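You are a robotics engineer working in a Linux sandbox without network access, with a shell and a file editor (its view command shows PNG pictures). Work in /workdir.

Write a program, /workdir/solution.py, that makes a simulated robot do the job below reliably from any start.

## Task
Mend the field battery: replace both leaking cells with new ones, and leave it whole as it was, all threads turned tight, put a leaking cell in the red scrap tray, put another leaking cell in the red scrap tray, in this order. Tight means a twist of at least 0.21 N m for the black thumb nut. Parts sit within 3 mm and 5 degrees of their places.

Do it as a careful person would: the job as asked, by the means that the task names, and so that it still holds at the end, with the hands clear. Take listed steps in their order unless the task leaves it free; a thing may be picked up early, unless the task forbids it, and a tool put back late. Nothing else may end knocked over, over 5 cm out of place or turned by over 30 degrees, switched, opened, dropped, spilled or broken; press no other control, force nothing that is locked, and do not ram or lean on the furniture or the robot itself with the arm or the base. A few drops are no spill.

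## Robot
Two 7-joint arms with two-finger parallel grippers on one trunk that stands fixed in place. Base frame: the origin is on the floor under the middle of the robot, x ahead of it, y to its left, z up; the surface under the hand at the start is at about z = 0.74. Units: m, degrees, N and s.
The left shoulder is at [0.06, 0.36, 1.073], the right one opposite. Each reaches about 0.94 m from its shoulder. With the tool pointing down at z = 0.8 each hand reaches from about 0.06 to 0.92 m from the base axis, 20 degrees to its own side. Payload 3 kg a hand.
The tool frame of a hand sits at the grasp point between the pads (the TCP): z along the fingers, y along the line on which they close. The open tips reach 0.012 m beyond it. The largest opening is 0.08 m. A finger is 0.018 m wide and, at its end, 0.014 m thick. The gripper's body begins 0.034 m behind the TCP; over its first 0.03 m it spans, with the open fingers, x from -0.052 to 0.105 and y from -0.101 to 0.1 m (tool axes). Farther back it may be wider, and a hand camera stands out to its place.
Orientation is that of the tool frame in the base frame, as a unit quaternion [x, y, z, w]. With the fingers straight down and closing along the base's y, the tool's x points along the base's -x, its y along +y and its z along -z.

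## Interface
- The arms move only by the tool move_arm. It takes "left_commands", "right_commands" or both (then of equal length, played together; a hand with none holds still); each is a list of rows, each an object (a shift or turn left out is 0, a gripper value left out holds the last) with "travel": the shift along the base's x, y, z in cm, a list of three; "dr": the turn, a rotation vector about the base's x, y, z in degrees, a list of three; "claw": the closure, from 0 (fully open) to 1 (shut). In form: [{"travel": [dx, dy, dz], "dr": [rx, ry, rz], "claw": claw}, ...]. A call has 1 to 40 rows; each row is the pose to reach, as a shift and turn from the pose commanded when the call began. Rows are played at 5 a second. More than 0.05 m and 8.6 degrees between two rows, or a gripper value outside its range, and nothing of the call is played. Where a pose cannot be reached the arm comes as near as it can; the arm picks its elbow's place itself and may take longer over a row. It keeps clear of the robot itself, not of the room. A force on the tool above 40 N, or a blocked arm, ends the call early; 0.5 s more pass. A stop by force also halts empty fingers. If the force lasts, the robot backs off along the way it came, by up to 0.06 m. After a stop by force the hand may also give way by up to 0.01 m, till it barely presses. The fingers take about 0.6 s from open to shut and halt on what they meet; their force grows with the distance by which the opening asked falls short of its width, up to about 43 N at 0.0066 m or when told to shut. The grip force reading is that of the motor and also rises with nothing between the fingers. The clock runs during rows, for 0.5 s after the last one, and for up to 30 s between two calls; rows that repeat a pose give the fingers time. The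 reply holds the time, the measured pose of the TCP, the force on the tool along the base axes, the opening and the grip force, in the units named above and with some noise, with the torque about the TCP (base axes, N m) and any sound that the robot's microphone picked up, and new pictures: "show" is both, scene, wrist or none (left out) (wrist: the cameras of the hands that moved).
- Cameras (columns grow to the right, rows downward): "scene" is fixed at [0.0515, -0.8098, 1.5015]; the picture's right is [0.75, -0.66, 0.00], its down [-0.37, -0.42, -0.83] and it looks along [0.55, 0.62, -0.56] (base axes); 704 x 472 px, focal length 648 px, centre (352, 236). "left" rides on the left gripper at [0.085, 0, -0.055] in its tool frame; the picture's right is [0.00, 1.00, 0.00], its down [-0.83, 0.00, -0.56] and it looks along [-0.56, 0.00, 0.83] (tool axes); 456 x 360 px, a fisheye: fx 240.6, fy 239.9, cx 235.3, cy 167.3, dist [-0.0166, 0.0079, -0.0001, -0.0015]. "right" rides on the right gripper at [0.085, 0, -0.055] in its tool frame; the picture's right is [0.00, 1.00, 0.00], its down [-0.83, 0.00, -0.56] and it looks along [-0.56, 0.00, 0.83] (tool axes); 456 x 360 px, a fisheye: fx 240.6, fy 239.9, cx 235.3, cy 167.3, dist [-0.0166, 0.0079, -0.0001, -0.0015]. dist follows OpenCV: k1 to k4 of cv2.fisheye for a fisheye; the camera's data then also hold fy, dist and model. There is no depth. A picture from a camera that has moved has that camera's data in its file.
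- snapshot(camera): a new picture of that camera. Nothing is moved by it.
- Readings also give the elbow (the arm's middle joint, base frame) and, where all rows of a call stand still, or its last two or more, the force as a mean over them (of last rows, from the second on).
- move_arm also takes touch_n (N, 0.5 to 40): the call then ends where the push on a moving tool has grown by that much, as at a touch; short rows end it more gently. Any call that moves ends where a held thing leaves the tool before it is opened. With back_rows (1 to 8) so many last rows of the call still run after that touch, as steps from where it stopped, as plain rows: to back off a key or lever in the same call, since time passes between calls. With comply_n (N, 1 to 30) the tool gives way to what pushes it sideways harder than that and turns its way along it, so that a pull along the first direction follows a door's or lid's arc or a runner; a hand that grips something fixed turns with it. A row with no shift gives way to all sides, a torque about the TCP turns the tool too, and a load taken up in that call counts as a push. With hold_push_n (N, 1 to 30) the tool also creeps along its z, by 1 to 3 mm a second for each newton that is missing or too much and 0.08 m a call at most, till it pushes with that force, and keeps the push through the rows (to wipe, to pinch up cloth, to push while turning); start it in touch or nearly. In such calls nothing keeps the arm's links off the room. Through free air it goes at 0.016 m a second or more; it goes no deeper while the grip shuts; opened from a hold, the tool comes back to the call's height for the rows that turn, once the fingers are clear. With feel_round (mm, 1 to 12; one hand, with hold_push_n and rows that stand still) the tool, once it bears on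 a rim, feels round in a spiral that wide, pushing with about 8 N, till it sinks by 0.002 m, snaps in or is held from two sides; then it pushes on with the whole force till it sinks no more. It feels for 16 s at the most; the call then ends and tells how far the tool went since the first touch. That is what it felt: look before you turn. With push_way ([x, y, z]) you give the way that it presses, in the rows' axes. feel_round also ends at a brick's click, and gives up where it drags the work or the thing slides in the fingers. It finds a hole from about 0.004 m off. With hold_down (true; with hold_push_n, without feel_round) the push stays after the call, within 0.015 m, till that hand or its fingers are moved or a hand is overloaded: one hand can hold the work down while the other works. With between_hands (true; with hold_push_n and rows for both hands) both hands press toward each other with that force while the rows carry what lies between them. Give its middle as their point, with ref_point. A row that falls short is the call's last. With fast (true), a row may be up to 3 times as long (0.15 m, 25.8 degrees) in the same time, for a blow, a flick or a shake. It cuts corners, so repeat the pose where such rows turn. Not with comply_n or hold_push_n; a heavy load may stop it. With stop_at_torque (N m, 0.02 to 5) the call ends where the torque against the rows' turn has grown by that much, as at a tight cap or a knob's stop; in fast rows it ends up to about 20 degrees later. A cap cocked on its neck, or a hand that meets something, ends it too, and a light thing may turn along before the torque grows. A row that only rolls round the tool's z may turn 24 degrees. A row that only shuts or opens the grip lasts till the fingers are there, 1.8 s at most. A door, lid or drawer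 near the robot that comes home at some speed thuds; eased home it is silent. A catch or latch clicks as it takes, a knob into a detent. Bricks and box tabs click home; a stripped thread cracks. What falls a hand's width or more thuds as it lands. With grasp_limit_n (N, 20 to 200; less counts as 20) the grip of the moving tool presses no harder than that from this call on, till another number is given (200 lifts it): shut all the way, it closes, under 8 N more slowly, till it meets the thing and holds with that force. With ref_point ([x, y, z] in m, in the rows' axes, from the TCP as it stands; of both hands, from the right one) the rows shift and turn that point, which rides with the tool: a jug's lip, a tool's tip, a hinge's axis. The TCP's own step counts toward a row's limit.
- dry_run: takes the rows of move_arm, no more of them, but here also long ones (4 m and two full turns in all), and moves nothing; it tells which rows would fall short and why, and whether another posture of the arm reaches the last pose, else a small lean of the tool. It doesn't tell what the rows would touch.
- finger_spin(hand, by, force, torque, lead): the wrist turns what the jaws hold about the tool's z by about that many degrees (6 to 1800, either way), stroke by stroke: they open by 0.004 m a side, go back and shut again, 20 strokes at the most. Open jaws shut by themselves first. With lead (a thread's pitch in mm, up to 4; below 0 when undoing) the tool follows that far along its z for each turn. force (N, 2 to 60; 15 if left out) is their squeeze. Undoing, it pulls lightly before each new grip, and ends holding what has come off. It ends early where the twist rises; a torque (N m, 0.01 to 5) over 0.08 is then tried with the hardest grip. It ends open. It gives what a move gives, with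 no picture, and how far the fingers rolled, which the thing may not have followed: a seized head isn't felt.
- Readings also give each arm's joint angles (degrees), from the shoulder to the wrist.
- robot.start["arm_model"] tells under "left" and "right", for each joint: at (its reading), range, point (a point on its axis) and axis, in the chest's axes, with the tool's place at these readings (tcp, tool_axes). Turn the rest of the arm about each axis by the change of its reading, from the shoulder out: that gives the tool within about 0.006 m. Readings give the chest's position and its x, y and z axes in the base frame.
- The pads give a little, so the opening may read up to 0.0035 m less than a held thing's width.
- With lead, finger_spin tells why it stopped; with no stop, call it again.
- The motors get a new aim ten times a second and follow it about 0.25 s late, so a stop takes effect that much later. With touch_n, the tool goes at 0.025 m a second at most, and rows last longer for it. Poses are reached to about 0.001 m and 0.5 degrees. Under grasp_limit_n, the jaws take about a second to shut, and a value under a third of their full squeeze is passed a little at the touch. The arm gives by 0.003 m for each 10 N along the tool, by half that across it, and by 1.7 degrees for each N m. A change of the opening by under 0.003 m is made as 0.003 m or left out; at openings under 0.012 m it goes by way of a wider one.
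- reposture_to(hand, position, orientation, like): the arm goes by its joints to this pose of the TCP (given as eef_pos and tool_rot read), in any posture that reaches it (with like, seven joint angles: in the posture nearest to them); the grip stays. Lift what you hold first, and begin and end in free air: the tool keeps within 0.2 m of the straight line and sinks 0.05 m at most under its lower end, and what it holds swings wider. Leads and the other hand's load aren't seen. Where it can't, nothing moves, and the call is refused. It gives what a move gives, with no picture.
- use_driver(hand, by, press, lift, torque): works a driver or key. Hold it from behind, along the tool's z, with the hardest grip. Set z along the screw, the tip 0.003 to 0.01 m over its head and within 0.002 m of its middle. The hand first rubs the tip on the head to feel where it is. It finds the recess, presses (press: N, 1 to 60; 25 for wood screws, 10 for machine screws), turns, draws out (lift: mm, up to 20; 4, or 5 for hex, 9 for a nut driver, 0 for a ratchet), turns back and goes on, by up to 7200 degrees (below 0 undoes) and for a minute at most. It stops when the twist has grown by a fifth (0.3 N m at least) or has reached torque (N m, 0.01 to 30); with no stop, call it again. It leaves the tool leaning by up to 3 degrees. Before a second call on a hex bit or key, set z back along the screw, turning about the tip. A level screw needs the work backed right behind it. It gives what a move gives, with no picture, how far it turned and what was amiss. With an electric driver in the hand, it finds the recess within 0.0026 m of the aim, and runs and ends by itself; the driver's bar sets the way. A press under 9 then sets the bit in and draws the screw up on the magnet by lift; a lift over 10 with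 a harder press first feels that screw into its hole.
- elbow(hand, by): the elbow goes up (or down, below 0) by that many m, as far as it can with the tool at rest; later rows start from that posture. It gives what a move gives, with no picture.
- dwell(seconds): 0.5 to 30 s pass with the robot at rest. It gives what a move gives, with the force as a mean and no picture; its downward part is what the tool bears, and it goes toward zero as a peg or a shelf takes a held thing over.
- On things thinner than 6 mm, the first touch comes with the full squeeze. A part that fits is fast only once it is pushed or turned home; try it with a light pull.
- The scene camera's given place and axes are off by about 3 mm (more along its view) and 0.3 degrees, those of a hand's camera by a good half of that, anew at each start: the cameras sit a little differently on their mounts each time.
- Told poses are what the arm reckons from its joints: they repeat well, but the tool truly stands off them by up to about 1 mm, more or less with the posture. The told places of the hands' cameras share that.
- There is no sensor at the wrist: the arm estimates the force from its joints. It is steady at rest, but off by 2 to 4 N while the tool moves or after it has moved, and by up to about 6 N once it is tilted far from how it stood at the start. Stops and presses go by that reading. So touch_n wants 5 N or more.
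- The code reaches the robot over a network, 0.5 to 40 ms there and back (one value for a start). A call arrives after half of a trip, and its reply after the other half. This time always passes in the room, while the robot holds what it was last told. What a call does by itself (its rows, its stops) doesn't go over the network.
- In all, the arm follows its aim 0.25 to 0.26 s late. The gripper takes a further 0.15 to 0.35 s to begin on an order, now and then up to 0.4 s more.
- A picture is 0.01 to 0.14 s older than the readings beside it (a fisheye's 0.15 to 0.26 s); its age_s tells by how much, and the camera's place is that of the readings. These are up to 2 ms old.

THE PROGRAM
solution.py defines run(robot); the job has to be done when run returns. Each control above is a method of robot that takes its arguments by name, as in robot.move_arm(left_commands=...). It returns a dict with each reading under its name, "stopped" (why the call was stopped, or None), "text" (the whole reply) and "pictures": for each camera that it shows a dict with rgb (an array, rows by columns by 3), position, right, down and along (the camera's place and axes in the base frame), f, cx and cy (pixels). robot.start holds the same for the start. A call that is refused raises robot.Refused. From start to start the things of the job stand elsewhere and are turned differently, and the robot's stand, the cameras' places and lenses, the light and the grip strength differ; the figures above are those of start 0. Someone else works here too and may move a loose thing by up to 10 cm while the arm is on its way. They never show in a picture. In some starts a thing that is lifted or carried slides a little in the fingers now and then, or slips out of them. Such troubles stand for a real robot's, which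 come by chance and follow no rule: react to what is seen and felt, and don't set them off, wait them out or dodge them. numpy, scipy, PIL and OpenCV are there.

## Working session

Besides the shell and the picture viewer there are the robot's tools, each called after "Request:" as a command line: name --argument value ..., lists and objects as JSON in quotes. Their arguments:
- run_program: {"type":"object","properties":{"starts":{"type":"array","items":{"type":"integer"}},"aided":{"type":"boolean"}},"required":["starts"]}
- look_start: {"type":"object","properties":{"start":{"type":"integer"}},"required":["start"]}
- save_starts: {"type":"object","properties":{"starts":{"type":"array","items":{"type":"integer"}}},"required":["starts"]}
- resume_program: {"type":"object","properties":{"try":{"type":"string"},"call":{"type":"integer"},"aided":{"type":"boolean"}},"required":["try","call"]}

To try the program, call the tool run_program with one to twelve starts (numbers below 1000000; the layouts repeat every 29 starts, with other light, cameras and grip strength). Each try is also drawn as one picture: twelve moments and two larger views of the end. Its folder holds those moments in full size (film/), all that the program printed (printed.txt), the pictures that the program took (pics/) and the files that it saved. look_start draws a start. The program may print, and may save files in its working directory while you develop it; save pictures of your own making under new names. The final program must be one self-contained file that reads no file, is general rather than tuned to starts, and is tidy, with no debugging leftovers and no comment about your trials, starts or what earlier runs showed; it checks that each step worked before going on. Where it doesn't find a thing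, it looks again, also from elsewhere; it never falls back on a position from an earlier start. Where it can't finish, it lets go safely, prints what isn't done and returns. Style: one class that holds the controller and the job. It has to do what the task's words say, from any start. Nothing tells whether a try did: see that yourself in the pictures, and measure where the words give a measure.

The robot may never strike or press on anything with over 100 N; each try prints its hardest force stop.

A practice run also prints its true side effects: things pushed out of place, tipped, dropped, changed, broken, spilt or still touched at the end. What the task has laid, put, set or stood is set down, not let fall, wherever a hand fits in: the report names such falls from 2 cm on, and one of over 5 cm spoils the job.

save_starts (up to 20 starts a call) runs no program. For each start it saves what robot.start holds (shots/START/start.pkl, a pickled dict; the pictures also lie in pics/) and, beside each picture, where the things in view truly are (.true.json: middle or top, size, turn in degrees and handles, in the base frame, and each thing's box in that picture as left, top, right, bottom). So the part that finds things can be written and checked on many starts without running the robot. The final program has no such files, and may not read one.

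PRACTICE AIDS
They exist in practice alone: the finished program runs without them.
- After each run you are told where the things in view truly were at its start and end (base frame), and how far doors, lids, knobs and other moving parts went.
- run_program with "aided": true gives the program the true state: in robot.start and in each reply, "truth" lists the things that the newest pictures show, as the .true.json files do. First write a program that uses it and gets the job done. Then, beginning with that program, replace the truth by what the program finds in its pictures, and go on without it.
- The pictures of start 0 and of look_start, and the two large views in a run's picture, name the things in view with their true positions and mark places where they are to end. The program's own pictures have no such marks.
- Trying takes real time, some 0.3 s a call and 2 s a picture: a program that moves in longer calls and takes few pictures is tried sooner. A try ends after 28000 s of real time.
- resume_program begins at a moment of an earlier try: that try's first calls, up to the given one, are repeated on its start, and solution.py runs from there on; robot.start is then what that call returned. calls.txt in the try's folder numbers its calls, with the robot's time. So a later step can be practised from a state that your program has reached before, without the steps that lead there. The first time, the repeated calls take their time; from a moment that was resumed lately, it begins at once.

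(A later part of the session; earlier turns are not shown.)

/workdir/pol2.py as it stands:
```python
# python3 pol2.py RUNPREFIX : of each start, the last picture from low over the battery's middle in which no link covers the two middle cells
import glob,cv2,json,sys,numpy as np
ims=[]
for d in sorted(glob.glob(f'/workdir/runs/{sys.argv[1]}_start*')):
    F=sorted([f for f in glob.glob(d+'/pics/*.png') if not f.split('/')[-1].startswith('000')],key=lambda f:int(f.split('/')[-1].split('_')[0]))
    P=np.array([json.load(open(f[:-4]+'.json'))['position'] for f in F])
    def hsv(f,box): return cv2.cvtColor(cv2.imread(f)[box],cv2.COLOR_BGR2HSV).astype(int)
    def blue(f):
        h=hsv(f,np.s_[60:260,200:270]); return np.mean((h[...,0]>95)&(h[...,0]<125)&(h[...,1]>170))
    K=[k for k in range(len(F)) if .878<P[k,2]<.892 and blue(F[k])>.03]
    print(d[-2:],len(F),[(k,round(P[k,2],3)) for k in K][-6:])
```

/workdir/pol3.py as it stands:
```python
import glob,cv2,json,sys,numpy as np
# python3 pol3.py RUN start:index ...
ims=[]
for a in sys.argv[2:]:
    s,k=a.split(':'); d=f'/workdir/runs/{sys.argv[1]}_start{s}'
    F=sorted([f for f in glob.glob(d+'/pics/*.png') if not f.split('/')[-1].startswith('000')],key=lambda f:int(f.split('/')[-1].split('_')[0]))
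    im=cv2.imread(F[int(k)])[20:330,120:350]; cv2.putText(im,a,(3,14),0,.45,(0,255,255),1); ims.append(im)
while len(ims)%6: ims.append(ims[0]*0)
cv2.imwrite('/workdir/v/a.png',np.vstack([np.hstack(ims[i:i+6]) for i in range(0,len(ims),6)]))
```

Request:
run_program --starts '[120,121,122,123,124,125,126,127,128,129,130,131]'

```text
start 120: the program ran to its end; ended at 1001 s after 638 calls; force stops 0; side effects: none; picture: runs/069_start120/film.png
truly, at the start (base frame, m): blue dry cell middle [0.585, 0.165, 0.778], turned -90.0 degrees; blue dry cell middle [0.585, 0.119, 0.778], turned -90.0 degrees; blue dry cell middle [0.628, -0.262, 0.77], turned 161.0 degrees; blue dry cell middle [0.487, -0.156, 0.776], turned -106.0 degrees; blue dry cell middle [0.585, -0.019, 0.778], turned -90.0 degrees; blue dry cell middle [0.585, -0.065, 0.778], turned -90.0 degrees; yellow cell link middle [0.585, 0.142, 0.819], turned -90.0 degrees; yellow cell link middle [0.585, 0.05, 0.819], turned -90.0 degrees; yellow cell link middle [0.585, -0.042, 0.819], turned -90.0 degrees; clamp bar middle [0.585, 0.05, 0.82], turned -90.0 degrees; black thumb nut middle [0.585, 0.21, 0.833], turned -90.0 degrees; black thumb nut middle [0.585, -0.11, 0.833], turned -90.0 degrees; leaking cell middle [0.585, 0.073, 0.778], turned -90.0 degrees; leaking cell middle [0.585, 0.027, 0.778], turned -90.0 degrees; cells scrap top [0.551, 0.383, 0.744], turned -87.0 degrees; spare cell block middle [0.478, -0.187, 0.755], turned -106.0 degrees
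truly, at the end (base frame, m): blue dry cell middle [0.585, 0.165, 0.778], turned -91.0 degrees; blue dry cell middle [0.584, 0.119, 0.778], turned -91.0 degrees; blue dry cell middle [0.584, 0.073, 0.778], turned -170.0 degrees; blue dry cell middle [0.584, 0.027, 0.778], turned -92.0 degrees; blue dry cell middle [0.583, -0.019, 0.778], turned -90.0 degrees; blue dry cell middle [0.583, -0.065, 0.778], turned -90.0 degrees; yellow cell link middle [0.585, 0.142, 0.819], turned -91.0 degrees; yellow cell link middle [0.584, 0.05, 0.819], turned -91.0 degrees; yellow cell link middle [0.583, -0.041, 0.819], turned -90.0 degrees; clamp bar middle [0.584, 0.051, 0.82], turned -90.0 degrees; black thumb nut middle [0.585, 0.21, 0.833], turned -61.0 degrees; black thumb nut middle [0.582, -0.11, 0.833], turned 54.0 degrees; leaking cell middle [0.549, 0.412, 0.774], turned -93.0 degrees; leaking cell middle [0.552, 0.358, 0.774], turned -45.0 degrees; cells scrap top [0.551, 0.383, 0.744], turned -87.0 degrees; red scrap tray middle [0.551, 0.383, 0.76], turned -87.0 degrees
Trouble: the new cell is not where it was.
A nut is tight at 0.45 N m.
A nut is tight at 0.41 N m.
The battery is mended, both cells are in the tray.

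start 121: the program ran to its end; ended at 917 s after 606 calls; force stops 0; side effects: none; picture: runs/069_start121/film.png
truly, at the start (base frame, m): blue dry cell middle [0.685, 0.065, 0.778], turned -90.0 degrees; blue dry cell middle [0.685, 0.019, 0.778], turned -90.0 degrees; blue dry cell middle [0.681, -0.495, 0.77], turned 7.0 degrees; blue dry cell middle [0.779, -0.195, 0.776], turned -101.0 degrees; blue dry cell middle [0.685, -0.119, 0.778], turned -90.0 degrees; blue dry cell middle [0.685, -0.165, 0.778], turned -90.0 degrees; yellow cell link middle [0.685, 0.042, 0.819], turned -90.0 degrees; yellow cell link middle [0.685, -0.05, 0.819], turned -90.0 degrees; yellow cell link middle [0.685, -0.142, 0.819], turned -90.0 degrees; clamp bar middle [0.685, -0.05, 0.82], turned -90.0 degrees; black thumb nut middle [0.685, 0.11, 0.833], turned -90.0 degrees; black thumb nut middle [0.685, -0.21, 0.833], turned -90.0 degrees; leaking cell middle [0.685, -0.027, 0.778], turned -90.0 degrees; leaking cell middle [0.685, -0.073, 0.778], turned -90.0 degrees; cells scrap top [0.558, 0.237, 0.744], turned -82.0 degrees; red scrap tray middle [0.558, 0.237, 0.76], turned -82.0 degrees
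truly, at the end (base frame, m): blue dry cell middle [0.684, 0.064, 0.778], turned -91.0 degrees; blue dry cell middle [0.684, 0.018, 0.778], turned -91.0 degrees; blue dry cell middle [0.684, -0.027, 0.778], turned -23.0 degrees; blue dry cell middle [0.683, -0.074, 0.778], turned -147.0 degrees; blue dry cell middle [0.683, -0.12, 0.778], turned -90.0 degrees; blue dry cell middle [0.682, -0.166, 0.778], turned -90.0 degrees; yellow cell link middle [0.683, 0.041, 0.819], turned -90.0 degrees; yellow cell link middle [0.683, -0.051, 0.819], turned -91.0 degrees; yellow cell link middle [0.682, -0.143, 0.819], turned -90.0 degrees; clamp bar middle [0.683, -0.051, 0.82], turned -90.0 degrees; black thumb nut middle [0.685, 0.109, 0.833], turned 23.0 degrees; black thumb nut middle [0.682, -0.211, 0.833], turned 124.0 degrees; leaking cell middle [0.554, 0.265, 0.774], turned -106.0 degrees; leaking cell middle [0.559, 0.211, 0.774], turned -90.0 degrees; cells scrap top [0.558, 0.237, 0.744], turned -82.0 degrees; red scrap tray middle [0.558, 0.237, 0.76], turned -82.0 degrees
A nut is tight at 0.39 N m.
A nut is tight at 0.53 N m.
The battery is mended, both cells are in the tray.

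start 122: the program ran to its end; ended at 1004 s after 649 calls; force stops 0; side effects: none; picture: runs/069_start122/film.png
truly, at the start (base frame, m): blue dry cell middle [0.585, 0.165, 0.778], turned -90.0 degrees; blue dry cell middle [0.585, 0.119, 0.778], turned -90.0 degrees; blue dry cell middle [0.618, -0.32, 0.77], turned -89.0 degrees; blue dry cell middle [0.538, -0.207, 0.776], turned -114.0 degrees; blue dry cell middle [0.585, -0.019, 0.778], turned -90.0 degrees; blue dry cell middle [0.585, -0.065, 0.778], turned -90.0 degrees; yellow cell link middle [0.585, 0.142, 0.819], turned -90.0 degrees; yellow cell link middle [0.585, 0.05, 0.819], turned -90.0 degrees; yellow cell link middle [0.585, -0.042, 0.819], turned -90.0 degrees; clamp bar middle [0.585, 0.05, 0.82], turned -90.0 degrees; black thumb nut middle [0.585, 0.21, 0.833], turned -90.0 degrees; black thumb nut middle [0.585, -0.11, 0.833], turned -90.0 degrees; leaking cell middle [0.585, 0.073, 0.778], turned -90.0 degrees; leaking cell middle [0.585, 0.027, 0.778], turned -90.0 degrees; cells scrap top [0.547, 0.334, 0.744], turned 17.0 degrees; red scrap tray middle [0.547, 0.334, 0.76], turned 17.0 degrees
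truly, at the end (base frame, m): blue dry cell middle [0.585, 0.165, 0.778], turned -90.0 degrees; blue dry cell middle [0.585, 0.119, 0.778], turned -91.0 degrees; blue dry cell middle [0.585, 0.073, 0.778], turned -120.0 degrees; blue dry cell middle [0.584, 0.027, 0.778], turned -85.0 degrees; blue dry cell middle [0.584, -0.019, 0.778], turned -90.0 degrees; blue dry cell middle [0.584, -0.065, 0.778], turned -90.0 degrees; yellow cell link middle [0.585, 0.142, 0.819], turned -91.0 degrees; yellow cell link middle [0.585, 0.05, 0.819], turned -91.0 degrees; yellow cell link middle [0.584, -0.042, 0.819], turned -91.0 degrees; clamp bar middle [0.585, 0.05, 0.82], turned -90.0 degrees; black thumb nut middle [0.585, 0.21, 0.833], turned -64.0 degrees; black thumb nut middle [0.583, -0.11, 0.833], turned 47.0 degrees; leaking cell middle [0.522, 0.328, 0.774], turned -59.0 degrees; leaking cell middle [0.574, 0.343, 0.774], turned -116.0 degrees; cells scrap top [0.547, 0.334, 0.744], turned 17.0 degrees; red scrap tray middle [0.547, 0.334, 0.76], turned 17.0 degrees
Trouble: the leaking cell slipped out of the fingers.
A nut is tight at 0.56 N m.
A nut is tight at 0.34 N m.
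The battery is mended, both cells are in the tray.

start 123: the program ran to its end; ended at 947 s after 608 calls; force stops 0; side effects: none; picture: runs/069_start123/film.png
truly, at the start (base frame, m): blue dry cell middle [0.635, 0.065, 0.778], turned -90.0 degrees; blue dry cell middle [0.635, 0.019, 0.778], turned -90.0 degrees; blue dry cell middle [0.467, -0.303, 0.77], turned -91.0 degrees; blue dry cell middle [0.744, -0.337, 0.776], turned -68.0 degrees; blue dry cell middle [0.635, -0.119, 0.778], turned -90.0 degrees; blue dry cell middle [0.635, -0.165, 0.778], turned -90.0 degrees; yellow cell link middle [0.635, 0.042, 0.819], turned -90.0 degrees; yellow cell link middle [0.635, -0.05, 0.819], turned -90.0 degrees; yellow cell link middle [0.635, -0.142, 0.819], turned -90.0 degrees; clamp bar middle [0.635, -0.05, 0.82], turned -90.0 degrees; black thumb nut middle [0.635, 0.11, 0.833], turned -90.0 degrees; black thumb nut middle [0.635, -0.21, 0.833], turned -90.0 degrees; leaking cell middle [0.635, -0.027, 0.778], turned -90.0 degrees; leaking cell middle [0.635, -0.073, 0.778], turned -90.0 degrees; cells scrap top [0.668, 0.286, 0.744], turned -84.0 degrees; red scrap tray middle [0.668, 0.286, 0.76], turned -84.0 degrees
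truly, at the end (base frame, m): blue dry cell middle [0.635, 0.064, 0.778], turned -90.0 degrees; blue dry cell middle [0.635, 0.018, 0.778], turned -90.0 degrees; blue dry cell middle [0.635, -0.028, 0.778], turned -92.0 degrees; blue dry cell middle [0.635, -0.074, 0.778], turned -39.0 degrees; blue dry cell middle [0.634, -0.12, 0.778], turned -90.0 degrees; blue dry cell middle [0.634, -0.166, 0.778], turned -90.0 degrees; yellow cell link middle [0.635, 0.041, 0.819], turned -90.0 degrees; yellow cell link middle [0.635, -0.051, 0.819], turned -90.0 degrees; yellow cell link middle [0.634, -0.143, 0.819], turned -90.0 degrees; clamp bar middle [0.634, -0.051, 0.82], turned -90.0 degrees; black thumb nut middle [0.636, 0.109, 0.833], turned 22.0 degrees; black thumb nut middle [0.635, -0.211, 0.833], turned 145.0 degrees; leaking cell middle [0.665, 0.315, 0.774], turned -88.0 degrees; leaking cell middle [0.67, 0.261, 0.774], turned -104.0 degrees; cells scrap top [0.668, 0.286, 0.744], turned -84.0 degrees; red scrap tray middle [0.668, 0.286, 0.76], turned -84.0 degrees
A nut is tight at 0.43 N m.
A nut is tight at 0.41 N m.
The battery is mended, both cells are in the tray.

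start 124: the program ran to its end; ended at 958 s after 616 calls; force stops 0; side effects: none; picture: runs/069_start124/film.png
truly, at the start (base frame, m): blue dry cell middle [0.685, 0.115, 0.778], turned -90.0 degrees; blue dry cell middle [0.685, 0.069, 0.778], turned -90.0 degrees; blue dry cell middle [0.789, -0.228, 0.77], turned -92.0 degrees; blue dry cell middle [0.631, -0.26, 0.776], turned -119.0 degrees; blue dry cell middle [0.685, -0.069, 0.778], turned -90.0 degrees; blue dry cell middle [0.685, -0.115, 0.778], turned -90.0 degrees; yellow cell link middle [0.685, 0.092, 0.819], turned -90.0 degrees; yellow cell link middle [0.685, 0.0, 0.819], turned -90.0 degrees; yellow cell link middle [0.685, -0.092, 0.819], turned -90.0 degrees; clamp bar middle [0.685, 0.0, 0.82], turned -90.0 degrees; black thumb nut middle [0.685, 0.16, 0.833], turned -90.0 degrees; black thumb nut middle [0.685, -0.16, 0.833], turned -90.0 degrees; leaking cell middle [0.685, 0.023, 0.778], turned -90.0 degrees; leaking cell middle [0.685, -0.023, 0.778], turned -90.0 degrees; cells scrap top [0.597, 0.308, 0.744], turned -65.0 degrees; spare cell block middle [0.615, -0.288, 0.755], turned -119.0 degrees
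truly, at the end (base frame, m): blue dry cell middle [0.684, 0.115, 0.778], turned -90.0 degrees; blue dry cell middle [0.684, 0.069, 0.778], turned -90.0 degrees; blue dry cell middle [0.684, 0.022, 0.778], turned -2.0 degrees; blue dry cell middle [0.684, -0.024, 0.778], turned -89.0 degrees; blue dry cell middle [0.684, -0.069, 0.778], turned -90.0 degrees; blue dry cell middle [0.683, -0.115, 0.778], turned -90.0 degrees; yellow cell link middle [0.684, 0.092, 0.819], turned -90.0 degrees; yellow cell link middle [0.684, -0.001, 0.819], turned -90.0 degrees; yellow cell link middle [0.683, -0.092, 0.819], turned -90.0 degrees; clamp bar middle [0.684, 0.0, 0.82], turned -90.0 degrees; black thumb nut middle [0.685, 0.16, 0.833], turned 13.0 degrees; black thumb nut middle [0.684, -0.16, 0.833], turned 129.0 degrees; leaking cell middle [0.586, 0.334, 0.774], turned -74.0 degrees; leaking cell middle [0.608, 0.283, 0.774], turned -90.0 degrees; cells scrap top [0.597, 0.308, 0.744], turned -65.0 degrees; red scrap tray middle [0.597, 0.308, 0.76], turned -65.0 degrees
A nut is tight at 0.40 N m.
A nut is tight at 0.53 N m.
The battery is mended, both cells are in the tray.

start 125: the program ran to its end; ended at 922 s after 606 calls; force stops 0; side effects: none; picture: runs/069_start125/film.png
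truly, at the start (base frame, m): blue dry cell middle [0.585, 0.115, 0.778], turned -90.0 degrees; blue dry cell middle [0.585, 0.069, 0.778], turned -90.0 degrees; blue dry cell middle [0.716, -0.344, 0.77], turned 138.0 degrees; blue dry cell middle [0.688, -0.192, 0.776], turned -107.0 degrees; blue dry cell middle [0.585, -0.069, 0.778], turned -90.0 degrees; blue dry cell middle [0.585, -0.115, 0.778], turned -90.0 degrees; yellow cell link middle [0.585, 0.092, 0.819], turned -90.0 degrees; yellow cell link middle [0.585, 0.0, 0.819], turned -90.0 degrees; yellow cell link middle [0.585, -0.092, 0.819], turned -90.0 degrees; clamp bar middle [0.585, 0.0, 0.82], turned -90.0 degrees; black thumb nut middle [0.585, 0.16, 0.833], turned -90.0 degrees; black thumb nut middle [0.585, -0.16, 0.833], turned -90.0 degrees; leaking cell middle [0.585, 0.023, 0.778], turned -90.0 degrees; leaking cell middle [0.585, -0.023, 0.778], turned -90.0 degrees; cells scrap top [0.71, 0.235, 0.744], turned -102.0 degrees; spare cell block middle [0.679, -0.223, 0.755], turned -107.0 degrees
truly, at the end (base frame, m): blue dry cell middle [0.585, 0.115, 0.778], turned -91.0 degrees; blue dry cell middle [0.584, 0.069, 0.778], turned -91.0 degrees; blue dry cell middle [0.584, 0.023, 0.778], turned 93.0 degrees; blue dry cell middle [0.583, -0.023, 0.778], turned -62.0 degrees; blue dry cell middle [0.583, -0.069, 0.778], turned -91.0 degrees; blue dry cell middle [0.582, -0.115, 0.778], turned -91.0 degrees; yellow cell link middle [0.585, 0.092, 0.819], turned -91.0 degrees; yellow cell link middle [0.584, 0.0, 0.819], turned -91.0 degrees; yellow cell link middle [0.583, -0.092, 0.819], turned -91.0 degrees; clamp bar middle [0.584, 0.001, 0.82], turned -91.0 degrees; black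 thumb nut middle [0.585, 0.16, 0.833], turned 118.0 degrees; black thumb nut middle [0.581, -0.16, 0.833], turned 61.0 degrees; leaking cell middle [0.716, 0.263, 0.774], turned -90.0 degrees; leaking cell middle [0.706, 0.21, 0.774], turned -89.0 degrees; cells scrap top [0.71, 0.235, 0.744], turned -102.0 degrees
A nut is tight at 0.41 N m.
A nut is tight at 0.43 N m.
The battery is mended, both cells are in the tray.

start 126: the program ran to its end; ended at 1108 s after 730 calls; force stops 0; side effects: none; picture: runs/069_start126/film.png
truly, at the start (base frame, m): blue dry cell middle [0.585, 0.115, 0.778], turned -90.0 degrees; blue dry cell middle [0.585, 0.069, 0.778], turned -90.0 degrees; blue dry cell middle [0.642, -0.245, 0.77], turned 51.0 degrees; blue dry cell middle [0.502, -0.235, 0.776], turned -87.0 degrees; blue dry cell middle [0.585, -0.069, 0.778], turned -90.0 degrees; blue dry cell middle [0.585, -0.115, 0.778], turned -90.0 degrees; yellow cell link middle [0.585, 0.092, 0.819], turned -90.0 degrees; yellow cell link middle [0.585, 0.0, 0.819], turned -90.0 degrees; yellow cell link middle [0.585, -0.092, 0.819], turned -90.0 degrees; clamp bar middle [0.585, 0.0, 0.82], turned -90.0 degrees; black thumb nut middle [0.585, 0.16, 0.833], turned -90.0 degrees; black thumb nut middle [0.585, -0.16, 0.833], turned -90.0 degrees; leaking cell middle [0.585, 0.023, 0.778], turned -90.0 degrees; leaking cell middle [0.585, -0.023, 0.778], turned -90.0 degrees; cells scrap top [0.715, 0.246, 0.744], turned -113.0 degrees; spare cell block middle [0.503, -0.267, 0.755], turned -87.0 degrees
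truly, at the end (base frame, m): blue dry cell middle [0.587, 0.115, 0.778], turned -90.0 degrees; blue dry cell middle [0.586, 0.069, 0.778], turned -90.0 degrees; blue dry cell middle [0.587, 0.023, 0.778], turned 52.0 degrees; blue dry cell middle [0.586, -0.023, 0.778], turned -88.0 degrees; blue dry cell middle [0.585, -0.069, 0.778], turned -90.0 degrees; blue dry cell middle [0.585, -0.115, 0.778], turned -90.0 degrees; yellow cell link middle [0.587, 0.092, 0.819], turned -91.0 degrees; yellow cell link middle [0.587, 0.001, 0.819], turned -91.0 degrees; yellow cell link middle [0.586, -0.091, 0.819], turned -91.0 degrees; clamp bar middle [0.586, 0.001, 0.82], turned -90.0 degrees; black thumb nut middle [0.587, 0.16, 0.833], turned 114.0 degrees; black thumb nut middle [0.585, -0.16, 0.833], turned 38.0 degrees; leaking cell middle [0.727, 0.272, 0.774], turned -106.0 degrees; leaking cell middle [0.706, 0.222, 0.774], turned -90.0 degrees; cells scrap top [0.715, 0.246, 0.744], turned -113.0 degrees; spare cell block middle [0.503, -0.267, 0.755], turned -87.0 degrees
Trouble: the leaking cell slipped out of the fingers.
Trouble: the leaking cell slipped out of the fingers.
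Trouble: the bar slipped out of the fingers.
A nut is tight at 0.35 N m.
A nut is tight at 0.52 N m.
The battery is mended, both cells are in the tray.

start 127: the program ran to its end; ended at 1030 s after 669 calls; force stops 0; side effects: none; picture: runs/069_start127/film.png
truly, at the start (base frame, m): blue dry cell middle [0.685, 0.065, 0.778], turned -90.0 degrees; blue dry cell middle [0.685, 0.019, 0.778], turned -90.0 degrees; blue dry cell middle [0.775, -0.19, 0.77], turned 28.0 degrees; blue dry cell middle [0.613, -0.311, 0.776], turned -117.0 degrees; blue dry cell middle [0.685, -0.119, 0.778], turned -90.0 degrees; blue dry cell middle [0.685, -0.165, 0.778], turned -90.0 degrees; yellow cell link middle [0.685, 0.042, 0.819], turned -90.0 degrees; yellow cell link middle [0.685, -0.05, 0.819], turned -90.0 degrees; yellow cell link middle [0.685, -0.142, 0.819], turned -90.0 degrees; clamp bar middle [0.685, -0.05, 0.82], turned -90.0 degrees; black thumb nut middle [0.685, 0.11, 0.833], turned -90.0 degrees; black thumb nut middle [0.685, -0.21, 0.833], turned -90.0 degrees; leaking cell middle [0.685, -0.027, 0.778], turned -90.0 degrees; leaking cell middle [0.685, -0.073, 0.778], turned -90.0 degrees; cells scrap top [0.563, 0.15, 0.744], turned -74.0 degrees; red scrap tray middle [0.563, 0.15, 0.76], turned -74.0 degrees
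truly, at the end (base frame, m): blue dry cell middle [0.684, 0.064, 0.778], turned -90.0 degrees; blue dry cell middle [0.684, 0.018, 0.778], turned -90.0 degrees; blue dry cell middle [0.684, -0.028, 0.778], turned 167.0 degrees; blue dry cell middle [0.683, -0.074, 0.778], turned -87.0 degrees; blue dry cell middle [0.683, -0.12, 0.778], turned -90.0 degrees; blue dry cell middle [0.682, -0.165, 0.778], turned -90.0 degrees; yellow cell link middle [0.683, 0.041, 0.819], turned -90.0 degrees; yellow cell link middle [0.683, -0.05, 0.819], turned -90.0 degrees; yellow cell link middle [0.682, -0.143, 0.819], turned -90.0 degrees; clamp bar middle [0.683, -0.05, 0.82], turned -90.0 degrees; black thumb nut middle [0.685, 0.11, 0.833], turned 21.0 degrees; black thumb nut middle [0.682, -0.21, 0.833], turned 129.0 degrees; leaking cell middle [0.555, 0.178, 0.774], turned -75.0 degrees; leaking cell middle [0.571, 0.126, 0.774], turned -135.0 degrees; cells scrap top [0.563, 0.15, 0.744], turned -74.0 degrees; spare cell block middle [0.599, -0.34, 0.755], turned -117.0 degrees
Trouble: the leaking cell slipped out of the fingers.
A nut is tight at 0.36 N m.
A nut is tight at 0.31 N m.
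The battery is mended, both cells are in the tray.

start 128: the program ran to its end; ended at 932 s after 611 calls; force stops 0; side effects: none; picture: runs/069_start128/film.png
truly, at the start (base frame, m): blue dry cell middle [0.635, 0.115, 0.778], turned -90.0 degrees; blue dry cell middle [0.635, 0.069, 0.778], turned -90.0 degrees; blue dry cell middle [0.507, -0.171, 0.77], turned -25.0 degrees; blue dry cell middle [0.765, -0.155, 0.776], turned -101.0 degrees; blue dry cell middle [0.635, -0.069, 0.778], turned -90.0 degrees; blue dry cell middle [0.635, -0.115, 0.778], turned -90.0 degrees; yellow cell link middle [0.635, 0.092, 0.819], turned -90.0 degrees; yellow cell link middle [0.635, 0.0, 0.819], turned -90.0 degrees; yellow cell link middle [0.635, -0.092, 0.819], turned -90.0 degrees; clamp bar middle [0.635, 0.0, 0.82], turned -90.0 degrees; black thumb nut middle [0.635, 0.16, 0.833], turned -90.0 degrees; black thumb nut middle [0.635, -0.16, 0.833], turned -90.0 degrees; leaking cell middle [0.635, 0.023, 0.778], turned -90.0 degrees; leaking cell middle [0.635, -0.023, 0.778], turned -90.0 degrees; cells scrap top [0.695, 0.313, 0.744], turned -90.0 degrees; cell holder middle [0.635, 0.0, 0.789], turned -90.0 degrees
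truly, at the end (base frame, m): blue dry cell middle [0.634, 0.115, 0.778], turned -90.0 degrees; blue dry cell middle [0.634, 0.069, 0.778], turned -90.0 degrees; blue dry cell middle [0.634, 0.023, 0.778], turned 6.0 degrees; blue dry cell middle [0.634, -0.023, 0.778], turned -72.0 degrees; blue dry cell middle [0.633, -0.069, 0.778], turned -90.0 degrees; blue dry cell middle [0.633, -0.115, 0.778], turned -90.0 degrees; yellow cell link middle [0.635, 0.092, 0.819], turned -90.0 degrees; yellow cell link middle [0.634, 0.0, 0.819], turned -91.0 degrees; yellow cell link middle [0.634, -0.092, 0.819], turned -90.0 degrees; clamp bar middle [0.634, 0.0, 0.82], turned -90.0 degrees; black thumb nut middle [0.634, 0.16, 0.833], turned 107.0 degrees; black thumb nut middle [0.633, -0.16, 0.833], turned 84.0 degrees; leaking cell middle [0.696, 0.341, 0.774], turned -90.0 degrees; leaking cell middle [0.696, 0.288, 0.774], turned -74.0 degrees; cells scrap top [0.695, 0.313, 0.744], turned -90.0 degrees; red scrap tray middle [0.695, 0.313, 0.76], turned -90.0 degrees
A nut is tight at 0.48 N m.
A nut is tight at 0.48 N m.
The battery is mended, both cells are in the tray.

start 129: the program ran to its end; ended at 922 s after 612 calls; force stops 0; side effects: none; picture: runs/069_start129/film.png
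truly, at the start (base frame, m): blue dry cell middle [0.635, 0.065, 0.778], turned -90.0 degrees; blue dry cell middle [0.635, 0.019, 0.778], turned -90.0 degrees; blue dry cell middle [0.696, -0.325, 0.77], turned 10.0 degrees; blue dry cell middle [0.543, -0.251, 0.776], turned -102.0 degrees; blue dry cell middle [0.635, -0.119, 0.778], turned -90.0 degrees; blue dry cell middle [0.635, -0.165, 0.778], turned -90.0 degrees; yellow cell link middle [0.635, 0.042, 0.819], turned -90.0 degrees; yellow cell link middle [0.635, -0.05, 0.819], turned -90.0 degrees; yellow cell link middle [0.635, -0.142, 0.819], turned -90.0 degrees; clamp bar middle [0.635, -0.05, 0.82], turned -90.0 degrees; black thumb nut middle [0.635, 0.11, 0.833], turned -90.0 degrees; black thumb nut middle [0.635, -0.21, 0.833], turned -90.0 degrees; leaking cell middle [0.635, -0.027, 0.778], turned -90.0 degrees; leaking cell middle [0.635, -0.073, 0.778], turned -90.0 degrees; cells scrap top [0.621, 0.265, 0.744], turned -111.0 degrees; spare cell block middle [0.537, -0.282, 0.755], turned -102.0 degrees
truly, at the end (base frame, m): blue dry cell middle [0.633, 0.066, 0.778], turned -90.0 degrees; blue dry cell middle [0.633, 0.02, 0.778], turned -90.0 degrees; blue dry cell middle [0.633, -0.026, 0.778], turned -6.0 degrees; blue dry cell middle [0.633, -0.073, 0.778], turned -87.0 degrees; blue dry cell middle [0.633, -0.118, 0.778], turned -90.0 degrees; blue dry cell middle [0.633, -0.164, 0.778], turned -90.0 degrees; yellow cell link middle [0.632, 0.042, 0.819], turned -90.0 degrees; yellow cell link middle [0.633, -0.049, 0.819], turned -91.0 degrees; yellow cell link middle [0.632, -0.141, 0.819], turned -90.0 degrees; clamp bar middle [0.632, -0.049, 0.82], turned -90.0 degrees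; black thumb nut middle [0.633, 0.111, 0.833], turned 37.0 degrees; black thumb nut middle [0.633, -0.209, 0.833], turned 142.0 degrees; leaking cell middle [0.632, 0.291, 0.774], turned -60.0 degrees; leaking cell middle [0.61, 0.242, 0.774], turned -61.0 degrees; cells scrap top [0.621, 0.265, 0.744], turned -111.0 degrees; spare cell block middle [0.536, -0.282, 0.755], turned -102.0 degrees
A nut is tight at 0.38 N m.
A nut is tight at 0.46 N m.
The battery is mended, both cells are in the tray.

start 130: the program ran to its end; ended at 947 s after 630 calls; force stops 0; side effects: none; picture: runs/069_start130/film.png
truly, at the start (base frame, m): blue dry cell middle [0.635, 0.065, 0.778], turned -90.0 degrees; blue dry cell middle [0.635, 0.019, 0.778], turned -90.0 degrees; blue dry cell middle [0.528, -0.039, 0.77], turned -172.0 degrees; blue dry cell middle [0.616, -0.342, 0.776], turned -91.0 degrees; blue dry cell middle [0.635, -0.119, 0.778], turned -90.0 degrees; blue dry cell middle [0.635, -0.165, 0.778], turned -90.0 degrees; yellow cell link middle [0.635, 0.042, 0.819], turned -90.0 degrees; yellow cell link middle [0.635, -0.05, 0.819], turned -90.0 degrees; yellow cell link middle [0.635, -0.142, 0.819], turned -90.0 degrees; clamp bar middle [0.635, -0.05, 0.82], turned -90.0 degrees; black thumb nut middle [0.635, 0.11, 0.833], turned -90.0 degrees; black thumb nut middle [0.635, -0.21, 0.833], turned -90.0 degrees; leaking cell middle [0.635, -0.027, 0.778], turned -90.0 degrees; leaking cell middle [0.635, -0.073, 0.778], turned -90.0 degrees; cells scrap top [0.638, 0.237, 0.744], turned -97.0 degrees; spare cell block middle [0.615, -0.374, 0.755], turned -91.0 degrees
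truly, at the end (base frame, m): blue dry cell middle [0.635, 0.065, 0.778], turned -91.0 degrees; blue dry cell middle [0.635, 0.019, 0.778], turned -91.0 degrees; blue dry cell middle [0.634, -0.026, 0.778], turned -99.0 degrees; blue dry cell middle [0.633, -0.073, 0.778], turned -92.0 degrees; blue dry cell middle [0.633, -0.119, 0.778], turned -91.0 degrees; blue dry cell middle [0.632, -0.165, 0.778], turned -91.0 degrees; yellow cell link middle [0.634, 0.042, 0.819], turned -90.0 degrees; yellow cell link middle [0.634, -0.049, 0.819], turned -91.0 degrees; yellow cell link middle [0.632, -0.142, 0.819], turned -91.0 degrees; clamp bar middle [0.633, -0.05, 0.82], turned -91.0 degrees; black thumb nut middle [0.636, 0.11, 0.833], turned 22.0 degrees; black thumb nut middle [0.632, -0.21, 0.833], turned 80.0 degrees; leaking cell middle [0.64, 0.264, 0.774], turned -88.0 degrees; leaking cell middle [0.635, 0.211, 0.774], turned -59.0 degrees; cells scrap top [0.638, 0.237, 0.744], turned -97.0 degrees; spare cell block middle [0.615, -0.373, 0.755], turned -91.0 degrees
A nut is tight at 0.31 N m.
A nut is tight at 0.54 N m.
The battery is mended, both cells are in the tray.

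start 131: the program ran to its end; ended at 988 s after 653 calls; force stops 0; side effects: none; picture: runs/069_start131/film.png
truly, at the start (base frame, m): blue dry cell middle [0.685, 0.065, 0.778], turned -90.0 degrees; blue dry cell middle [0.685, 0.019, 0.778], turned -90.0 degrees; blue dry cell middle [0.765, -0.135, 0.77], turned 30.0 degrees; blue dry cell middle [0.79, -0.337, 0.776], turned -102.0 degrees; blue dry cell middle [0.685, -0.119, 0.778], turned -90.0 degrees; blue dry cell middle [0.685, -0.165, 0.778], turned -90.0 degrees; yellow cell link middle [0.685, 0.042, 0.819], turned -90.0 degrees; yellow cell link middle [0.685, -0.05, 0.819], turned -90.0 degrees; yellow cell link middle [0.685, -0.142, 0.819], turned -90.0 degrees; clamp bar middle [0.685, -0.05, 0.82], turned -90.0 degrees; black thumb nut middle [0.685, 0.11, 0.833], turned -90.0 degrees; black thumb nut middle [0.685, -0.21, 0.833], turned -90.0 degrees; leaking cell middle [0.685, -0.027, 0.778], turned -90.0 degrees; leaking cell middle [0.685, -0.073, 0.778], turned -90.0 degrees; cells scrap top [0.728, 0.282, 0.744], turned -91.0 degrees; red scrap tray middle [0.728, 0.282, 0.76], turned -91.0 degrees
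truly, at the end (base frame, m): blue dry cell middle [0.684, 0.065, 0.778], turned -91.0 degrees; blue dry cell middle [0.683, 0.019, 0.778], turned -91.0 degrees; blue dry cell middle [0.683, -0.027, 0.778], turned -62.0 degrees; blue dry cell middle [0.682, -0.073, 0.778], turned -73.0 degrees; blue dry cell middle [0.682, -0.119, 0.778], turned -91.0 degrees; blue dry cell middle [0.681, -0.165, 0.778], turned -91.0 degrees; yellow cell link middle [0.683, 0.042, 0.819], turned -91.0 degrees; yellow cell link middle [0.682, -0.05, 0.819], turned -91.0 degrees; yellow cell link middle [0.681, -0.142, 0.819], turned -91.0 degrees; clamp bar middle [0.682, -0.05, 0.82], turned -91.0 degrees; black thumb nut middle [0.685, 0.11, 0.833], turned 10.0 degrees; black thumb nut middle [0.681, -0.21, 0.833], turned 91.0 degrees; leaking cell middle [0.726, 0.311, 0.774], turned -131.0 degrees; leaking cell middle [0.725, 0.255, 0.774], turned -135.0 degrees; cells scrap top [0.728, 0.282, 0.744], turned -91.0 degrees
Trouble: the bar slipped out of the fingers.
A nut is tight at 0.56 N m.
A nut is tight at 0.56 N m.
The battery is mended, both cells are in the tray.
```

```bash
cd /workdir && cp solution.py solution_069.py && rm -rf src_069 && cp -r src src_069; grep -c reposture runs/069_*/calls.txt; python3 pol2.py 069 | sed 's/np.float64//g'
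```

```text
runs/069_start120/calls.txt:0
runs/069_start121/calls.txt:0
runs/069_start122/calls.txt:1
runs/069_start123/calls.txt:0
runs/069_start124/calls.txt:0
runs/069_start125/calls.txt:1
runs/069_start126/calls.txt:1
runs/069_start127/calls.txt:0
runs/069_start128/calls.txt:0
runs/069_start129/calls.txt:0
runs/069_start130/calls.txt:0
runs/069_start131/calls.txt:0
20 108 [(44, (0.881)), (47, (0.885)), (48, (0.884)), (63, (0.885)), (64, (0.885))]
21 98 [(44, (0.88)), (47, (0.886)), (48, (0.886)), (53, (0.885)), (54, (0.885)), (59, (0.89))]
22 110 [(56, (0.881)), (59, (0.886)), (60, (0.886)), (65, (0.884)), (66, (0.885))]
23 98 [(44, (0.881)), (47, (0.885)), (53, (0.885)), (54, (0.885))]
24 100 [(44, (0.881)), (47, (0.885)), (53, (0.884)), (54, (0.884))]
25 98 [(44, (0.881)), (47, (0.884)), (48, (0.884)), (53, (0.885)), (54, (0.885)), (59, (0.888))]
26 133 [(66, (0.881)), (69, (0.885)), (70, (0.886)), (76, (0.885)), (77, (0.886))]
27 114 [(59, (0.885)), (60, (0.885)), (67, (0.886)), (68, (0.887)), (69, (0.886)), (74, (0.891))]
28 99 [(47, (0.884)), (48, (0.883)), (53, (0.884)), (54, (0.885)), (55, (0.885)), (60, (0.889))]
29 99 [(44, (0.881)), (47, (0.885)), (53, (0.885)), (54, (0.885)), (55, (0.885)), (60, (0.889))]
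30 107 [(52, (0.88)), (55, (0.884)), (56, (0.885)), (61, (0.885)), (62, (0.886)), (67, (0.889))]
31 111 [(44, (0.881)), (47, (0.885)), (48, (0.885)), (53, (0.887)), (54, (0.885)), (59, (0.89))]
```

View /workdir/runs/069_start126/film.png

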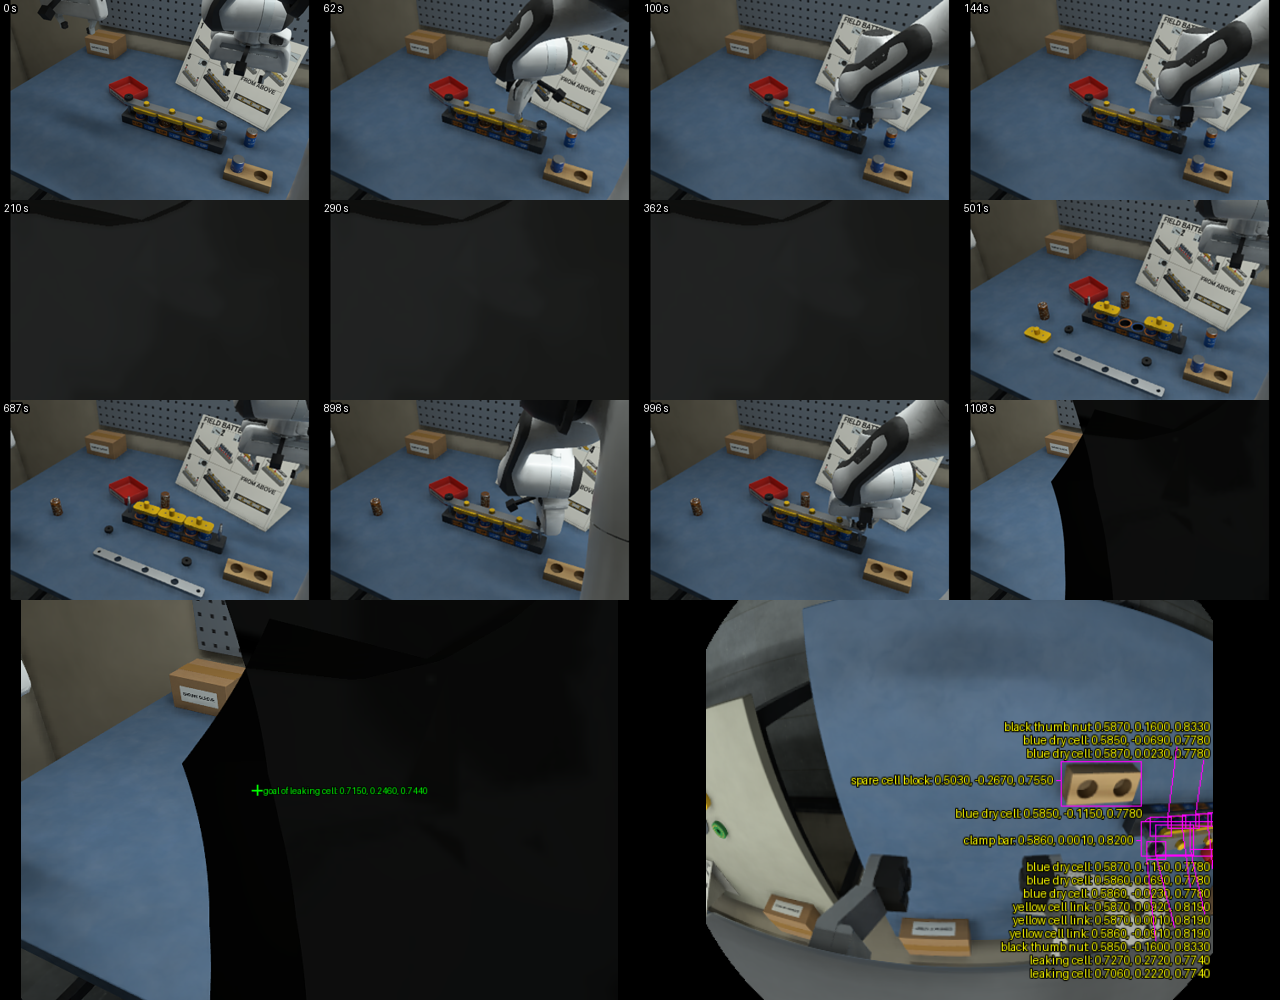

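```bash
cd /workdir && python3 pol3.py 069 120:64 121:54 122:66 123:54 124:54 125:54 126:77 127:69 128:55 129:55 130:62 131:54; for s in 122 125 126; do grep -B2 -A1 reposture runs/069_start$s/calls.txt | tr '\n' ';'; echo; done
```

```text
359 597.2 s snapshot;360 599.3 s move_arm;361 603.4 s reposture_to;362 605.3 s move_arm;
318 522.6 s move_arm;319 523.7 s move_arm;320 528.6 s reposture_to;321 531.5 s move_arm;
430 677.9 s snapshot;431 679.0 s move_arm;432 683.3 s reposture_to;433 684.0 s move_arm;
```

View /workdir/v/a.png

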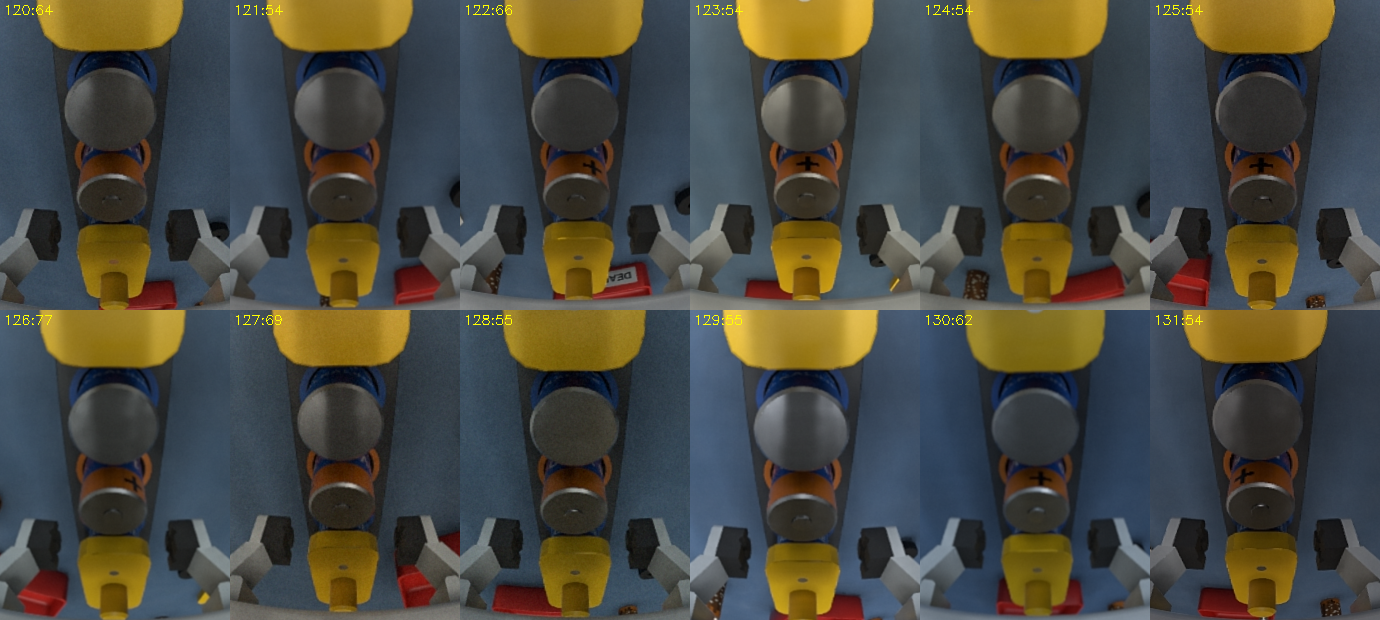

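```bash
cd /workdir && cmp solution.py solution_069.py && echo identical; grep -nE "open\(|pickle|truth|np\.save|imwrite|import |TODO|debug|trial|start [0-9]|^class |^def " solution.py; echo; grep -n "print(" solution.py; echo; python3 -m pyflakes solution.py 2>&1 | head; python3 - <<'E'
import ast,re
s=open('/workdir/solution.py').read(); t=ast.parse(s)
names=[n.name for n in ast.walk(t) if isinstance(n,ast.FunctionDef)]+[x.id for n in t.body if isinstance(n,ast.Assign) for tg in n.targets for x in ast.walk(tg) if isinstance(x,ast.Name)]
print('unused:',[n for n in set(names) if len(re.findall(r'\b'+n+r'\b',s))<2]); print('max col',max(map(len,s.split('\n'))))
E
grep -nE "#|\"\"\"" src/b_vision.py | cut -c1-150
```

```text
identical
2:from contextlib import suppress
3:from itertools import product
4:from types import SimpleNamespace
6:import cv2
7:import numpy as np
8:from scipy import ndimage
9:from scipy.spatial import cKDTree
10:from scipy.spatial.transform import Rotation
122:class BatteryMender:
1639:def run(robot):

1388:                print(f"Trouble: {trouble}.")
1400:                print("A leaking cell has fallen into the tray and is left lying there.")
1497:        print(f"A nut is tight at {twists[-1]:.2f} N m.")
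1616:                print(f"Trouble: {trouble}.")
1624:            print(f"Giving up: {trouble}.")
1636:        print(f"Not done: {'; '.join(to_do)}." if to_do else "The battery is mended, both cells are in the tray.")

python3.13: No module named pyflakes
unused: ['__init__']
max col 120
2:    """Controller and job. It keeps a model of the things on the bench and checks it against each picture."""
6:        self.mount = {hand: np.zeros(6) for hand in SIDES}    # error of each camera's told place
9:        self.things = []        # all that has been found
10:        self.battery = []       # the holder, then the parts now seated on it
12:        self.hand = None        # the hand at work; the other one waits at its side
14:        self.grip = None        # how the held thing sits in the fingers
15:        self.failed_grasps = []     # the tool's angles in the tries since it last held something
16:        self.knocked_off = []   # links that have to be put back
17:        self.idling = {}        # per stud: the hand that ran its nut down, and the torque it read then
18:        self.shunned = []       # spots where setting a thing down went wrong
20:    # ------------------------------------------------------------------ geometry
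28:        """seat is a part's place along the battery, way_up the sign of its z there (0: either will do).
30:        """
41:        """Points round a solid's cross-section, and their outward normals."""
59:        """Points on the lines that a thing shows to an eye, and the lines' directions."""
83:        """Points all over a thing, their outward normals and the colour classes due there."""
109:        """Which points have a solid of these things between them and the eye."""
132:        """The fingers and the body as its own camera sees them."""
141:    # ------------------------------------------------------------------ pictures
152:        """Each pixel's colour classes, judged against the bench's colour in the same picture."""
185:        """Sets a view's camera pose: the told one, corrected by the measured mount error."""
215:    # ------------------------------------------------------------------ fitting shapes to edges
218:        """The group's visible edge points in a view, with their pixels and normals in the picture."""
229:        """How sharply the colour changes across each edge point, at offsets along its normal."""
239:        """For each edge point, the offset to the picture's edge that suits it best, and its weight."""
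251:        """Moves a rigid group of things onto the edges in the views.
256:        """
292:        """Gives the first thing of a group this pose; the others go along with it."""
297:    # ------------------------------------------------------------------ finding things by colour
300:        """For each shift of a group, the share of its visible surface that has the right colour."""
317:        """Middles of the patches of a colour at a height over the bench, the largest first."""
331:        """Likely poses of a group that rests on the bench, the best first."""
350:        """For points in space, what a view holds for and against each colour class being there.
353:        """
367:        """Likely poses of a thing that may lie anyhow near a place, found by a random search on its colours."""
401:            promise[np.linalg.norm(pos - pos[start], axis=1) < .02] -= .04      # to spread the climbs out
412:        """Where the lines of sight through these points meet the bench."""
420:        """Looks for a group on the bench and, if need be, perched near a place.
423:        """
445:        """Whether a part, as it has been fitted, is neither in the bench nor in the place of one of its like."""
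455:        """The index of points in the bench's map."""
460:        """Fits a group to the views and tells how well both its edges and its colours agree."""
472:        """By how many points on its side the views show a cell's orange band at its plus end, not its other."""
483:            elif len(index):        # the band is told from the brown by its fuller colour
490:        """Whether a thing is a leaking cell that lies on its side."""
494:        """A standing spare may be in the wooden block, which raises it and hides its foot."""
499:        """How far a thing that rests on something may be off."""
506:        """Marks where the views show bare bench."""
```

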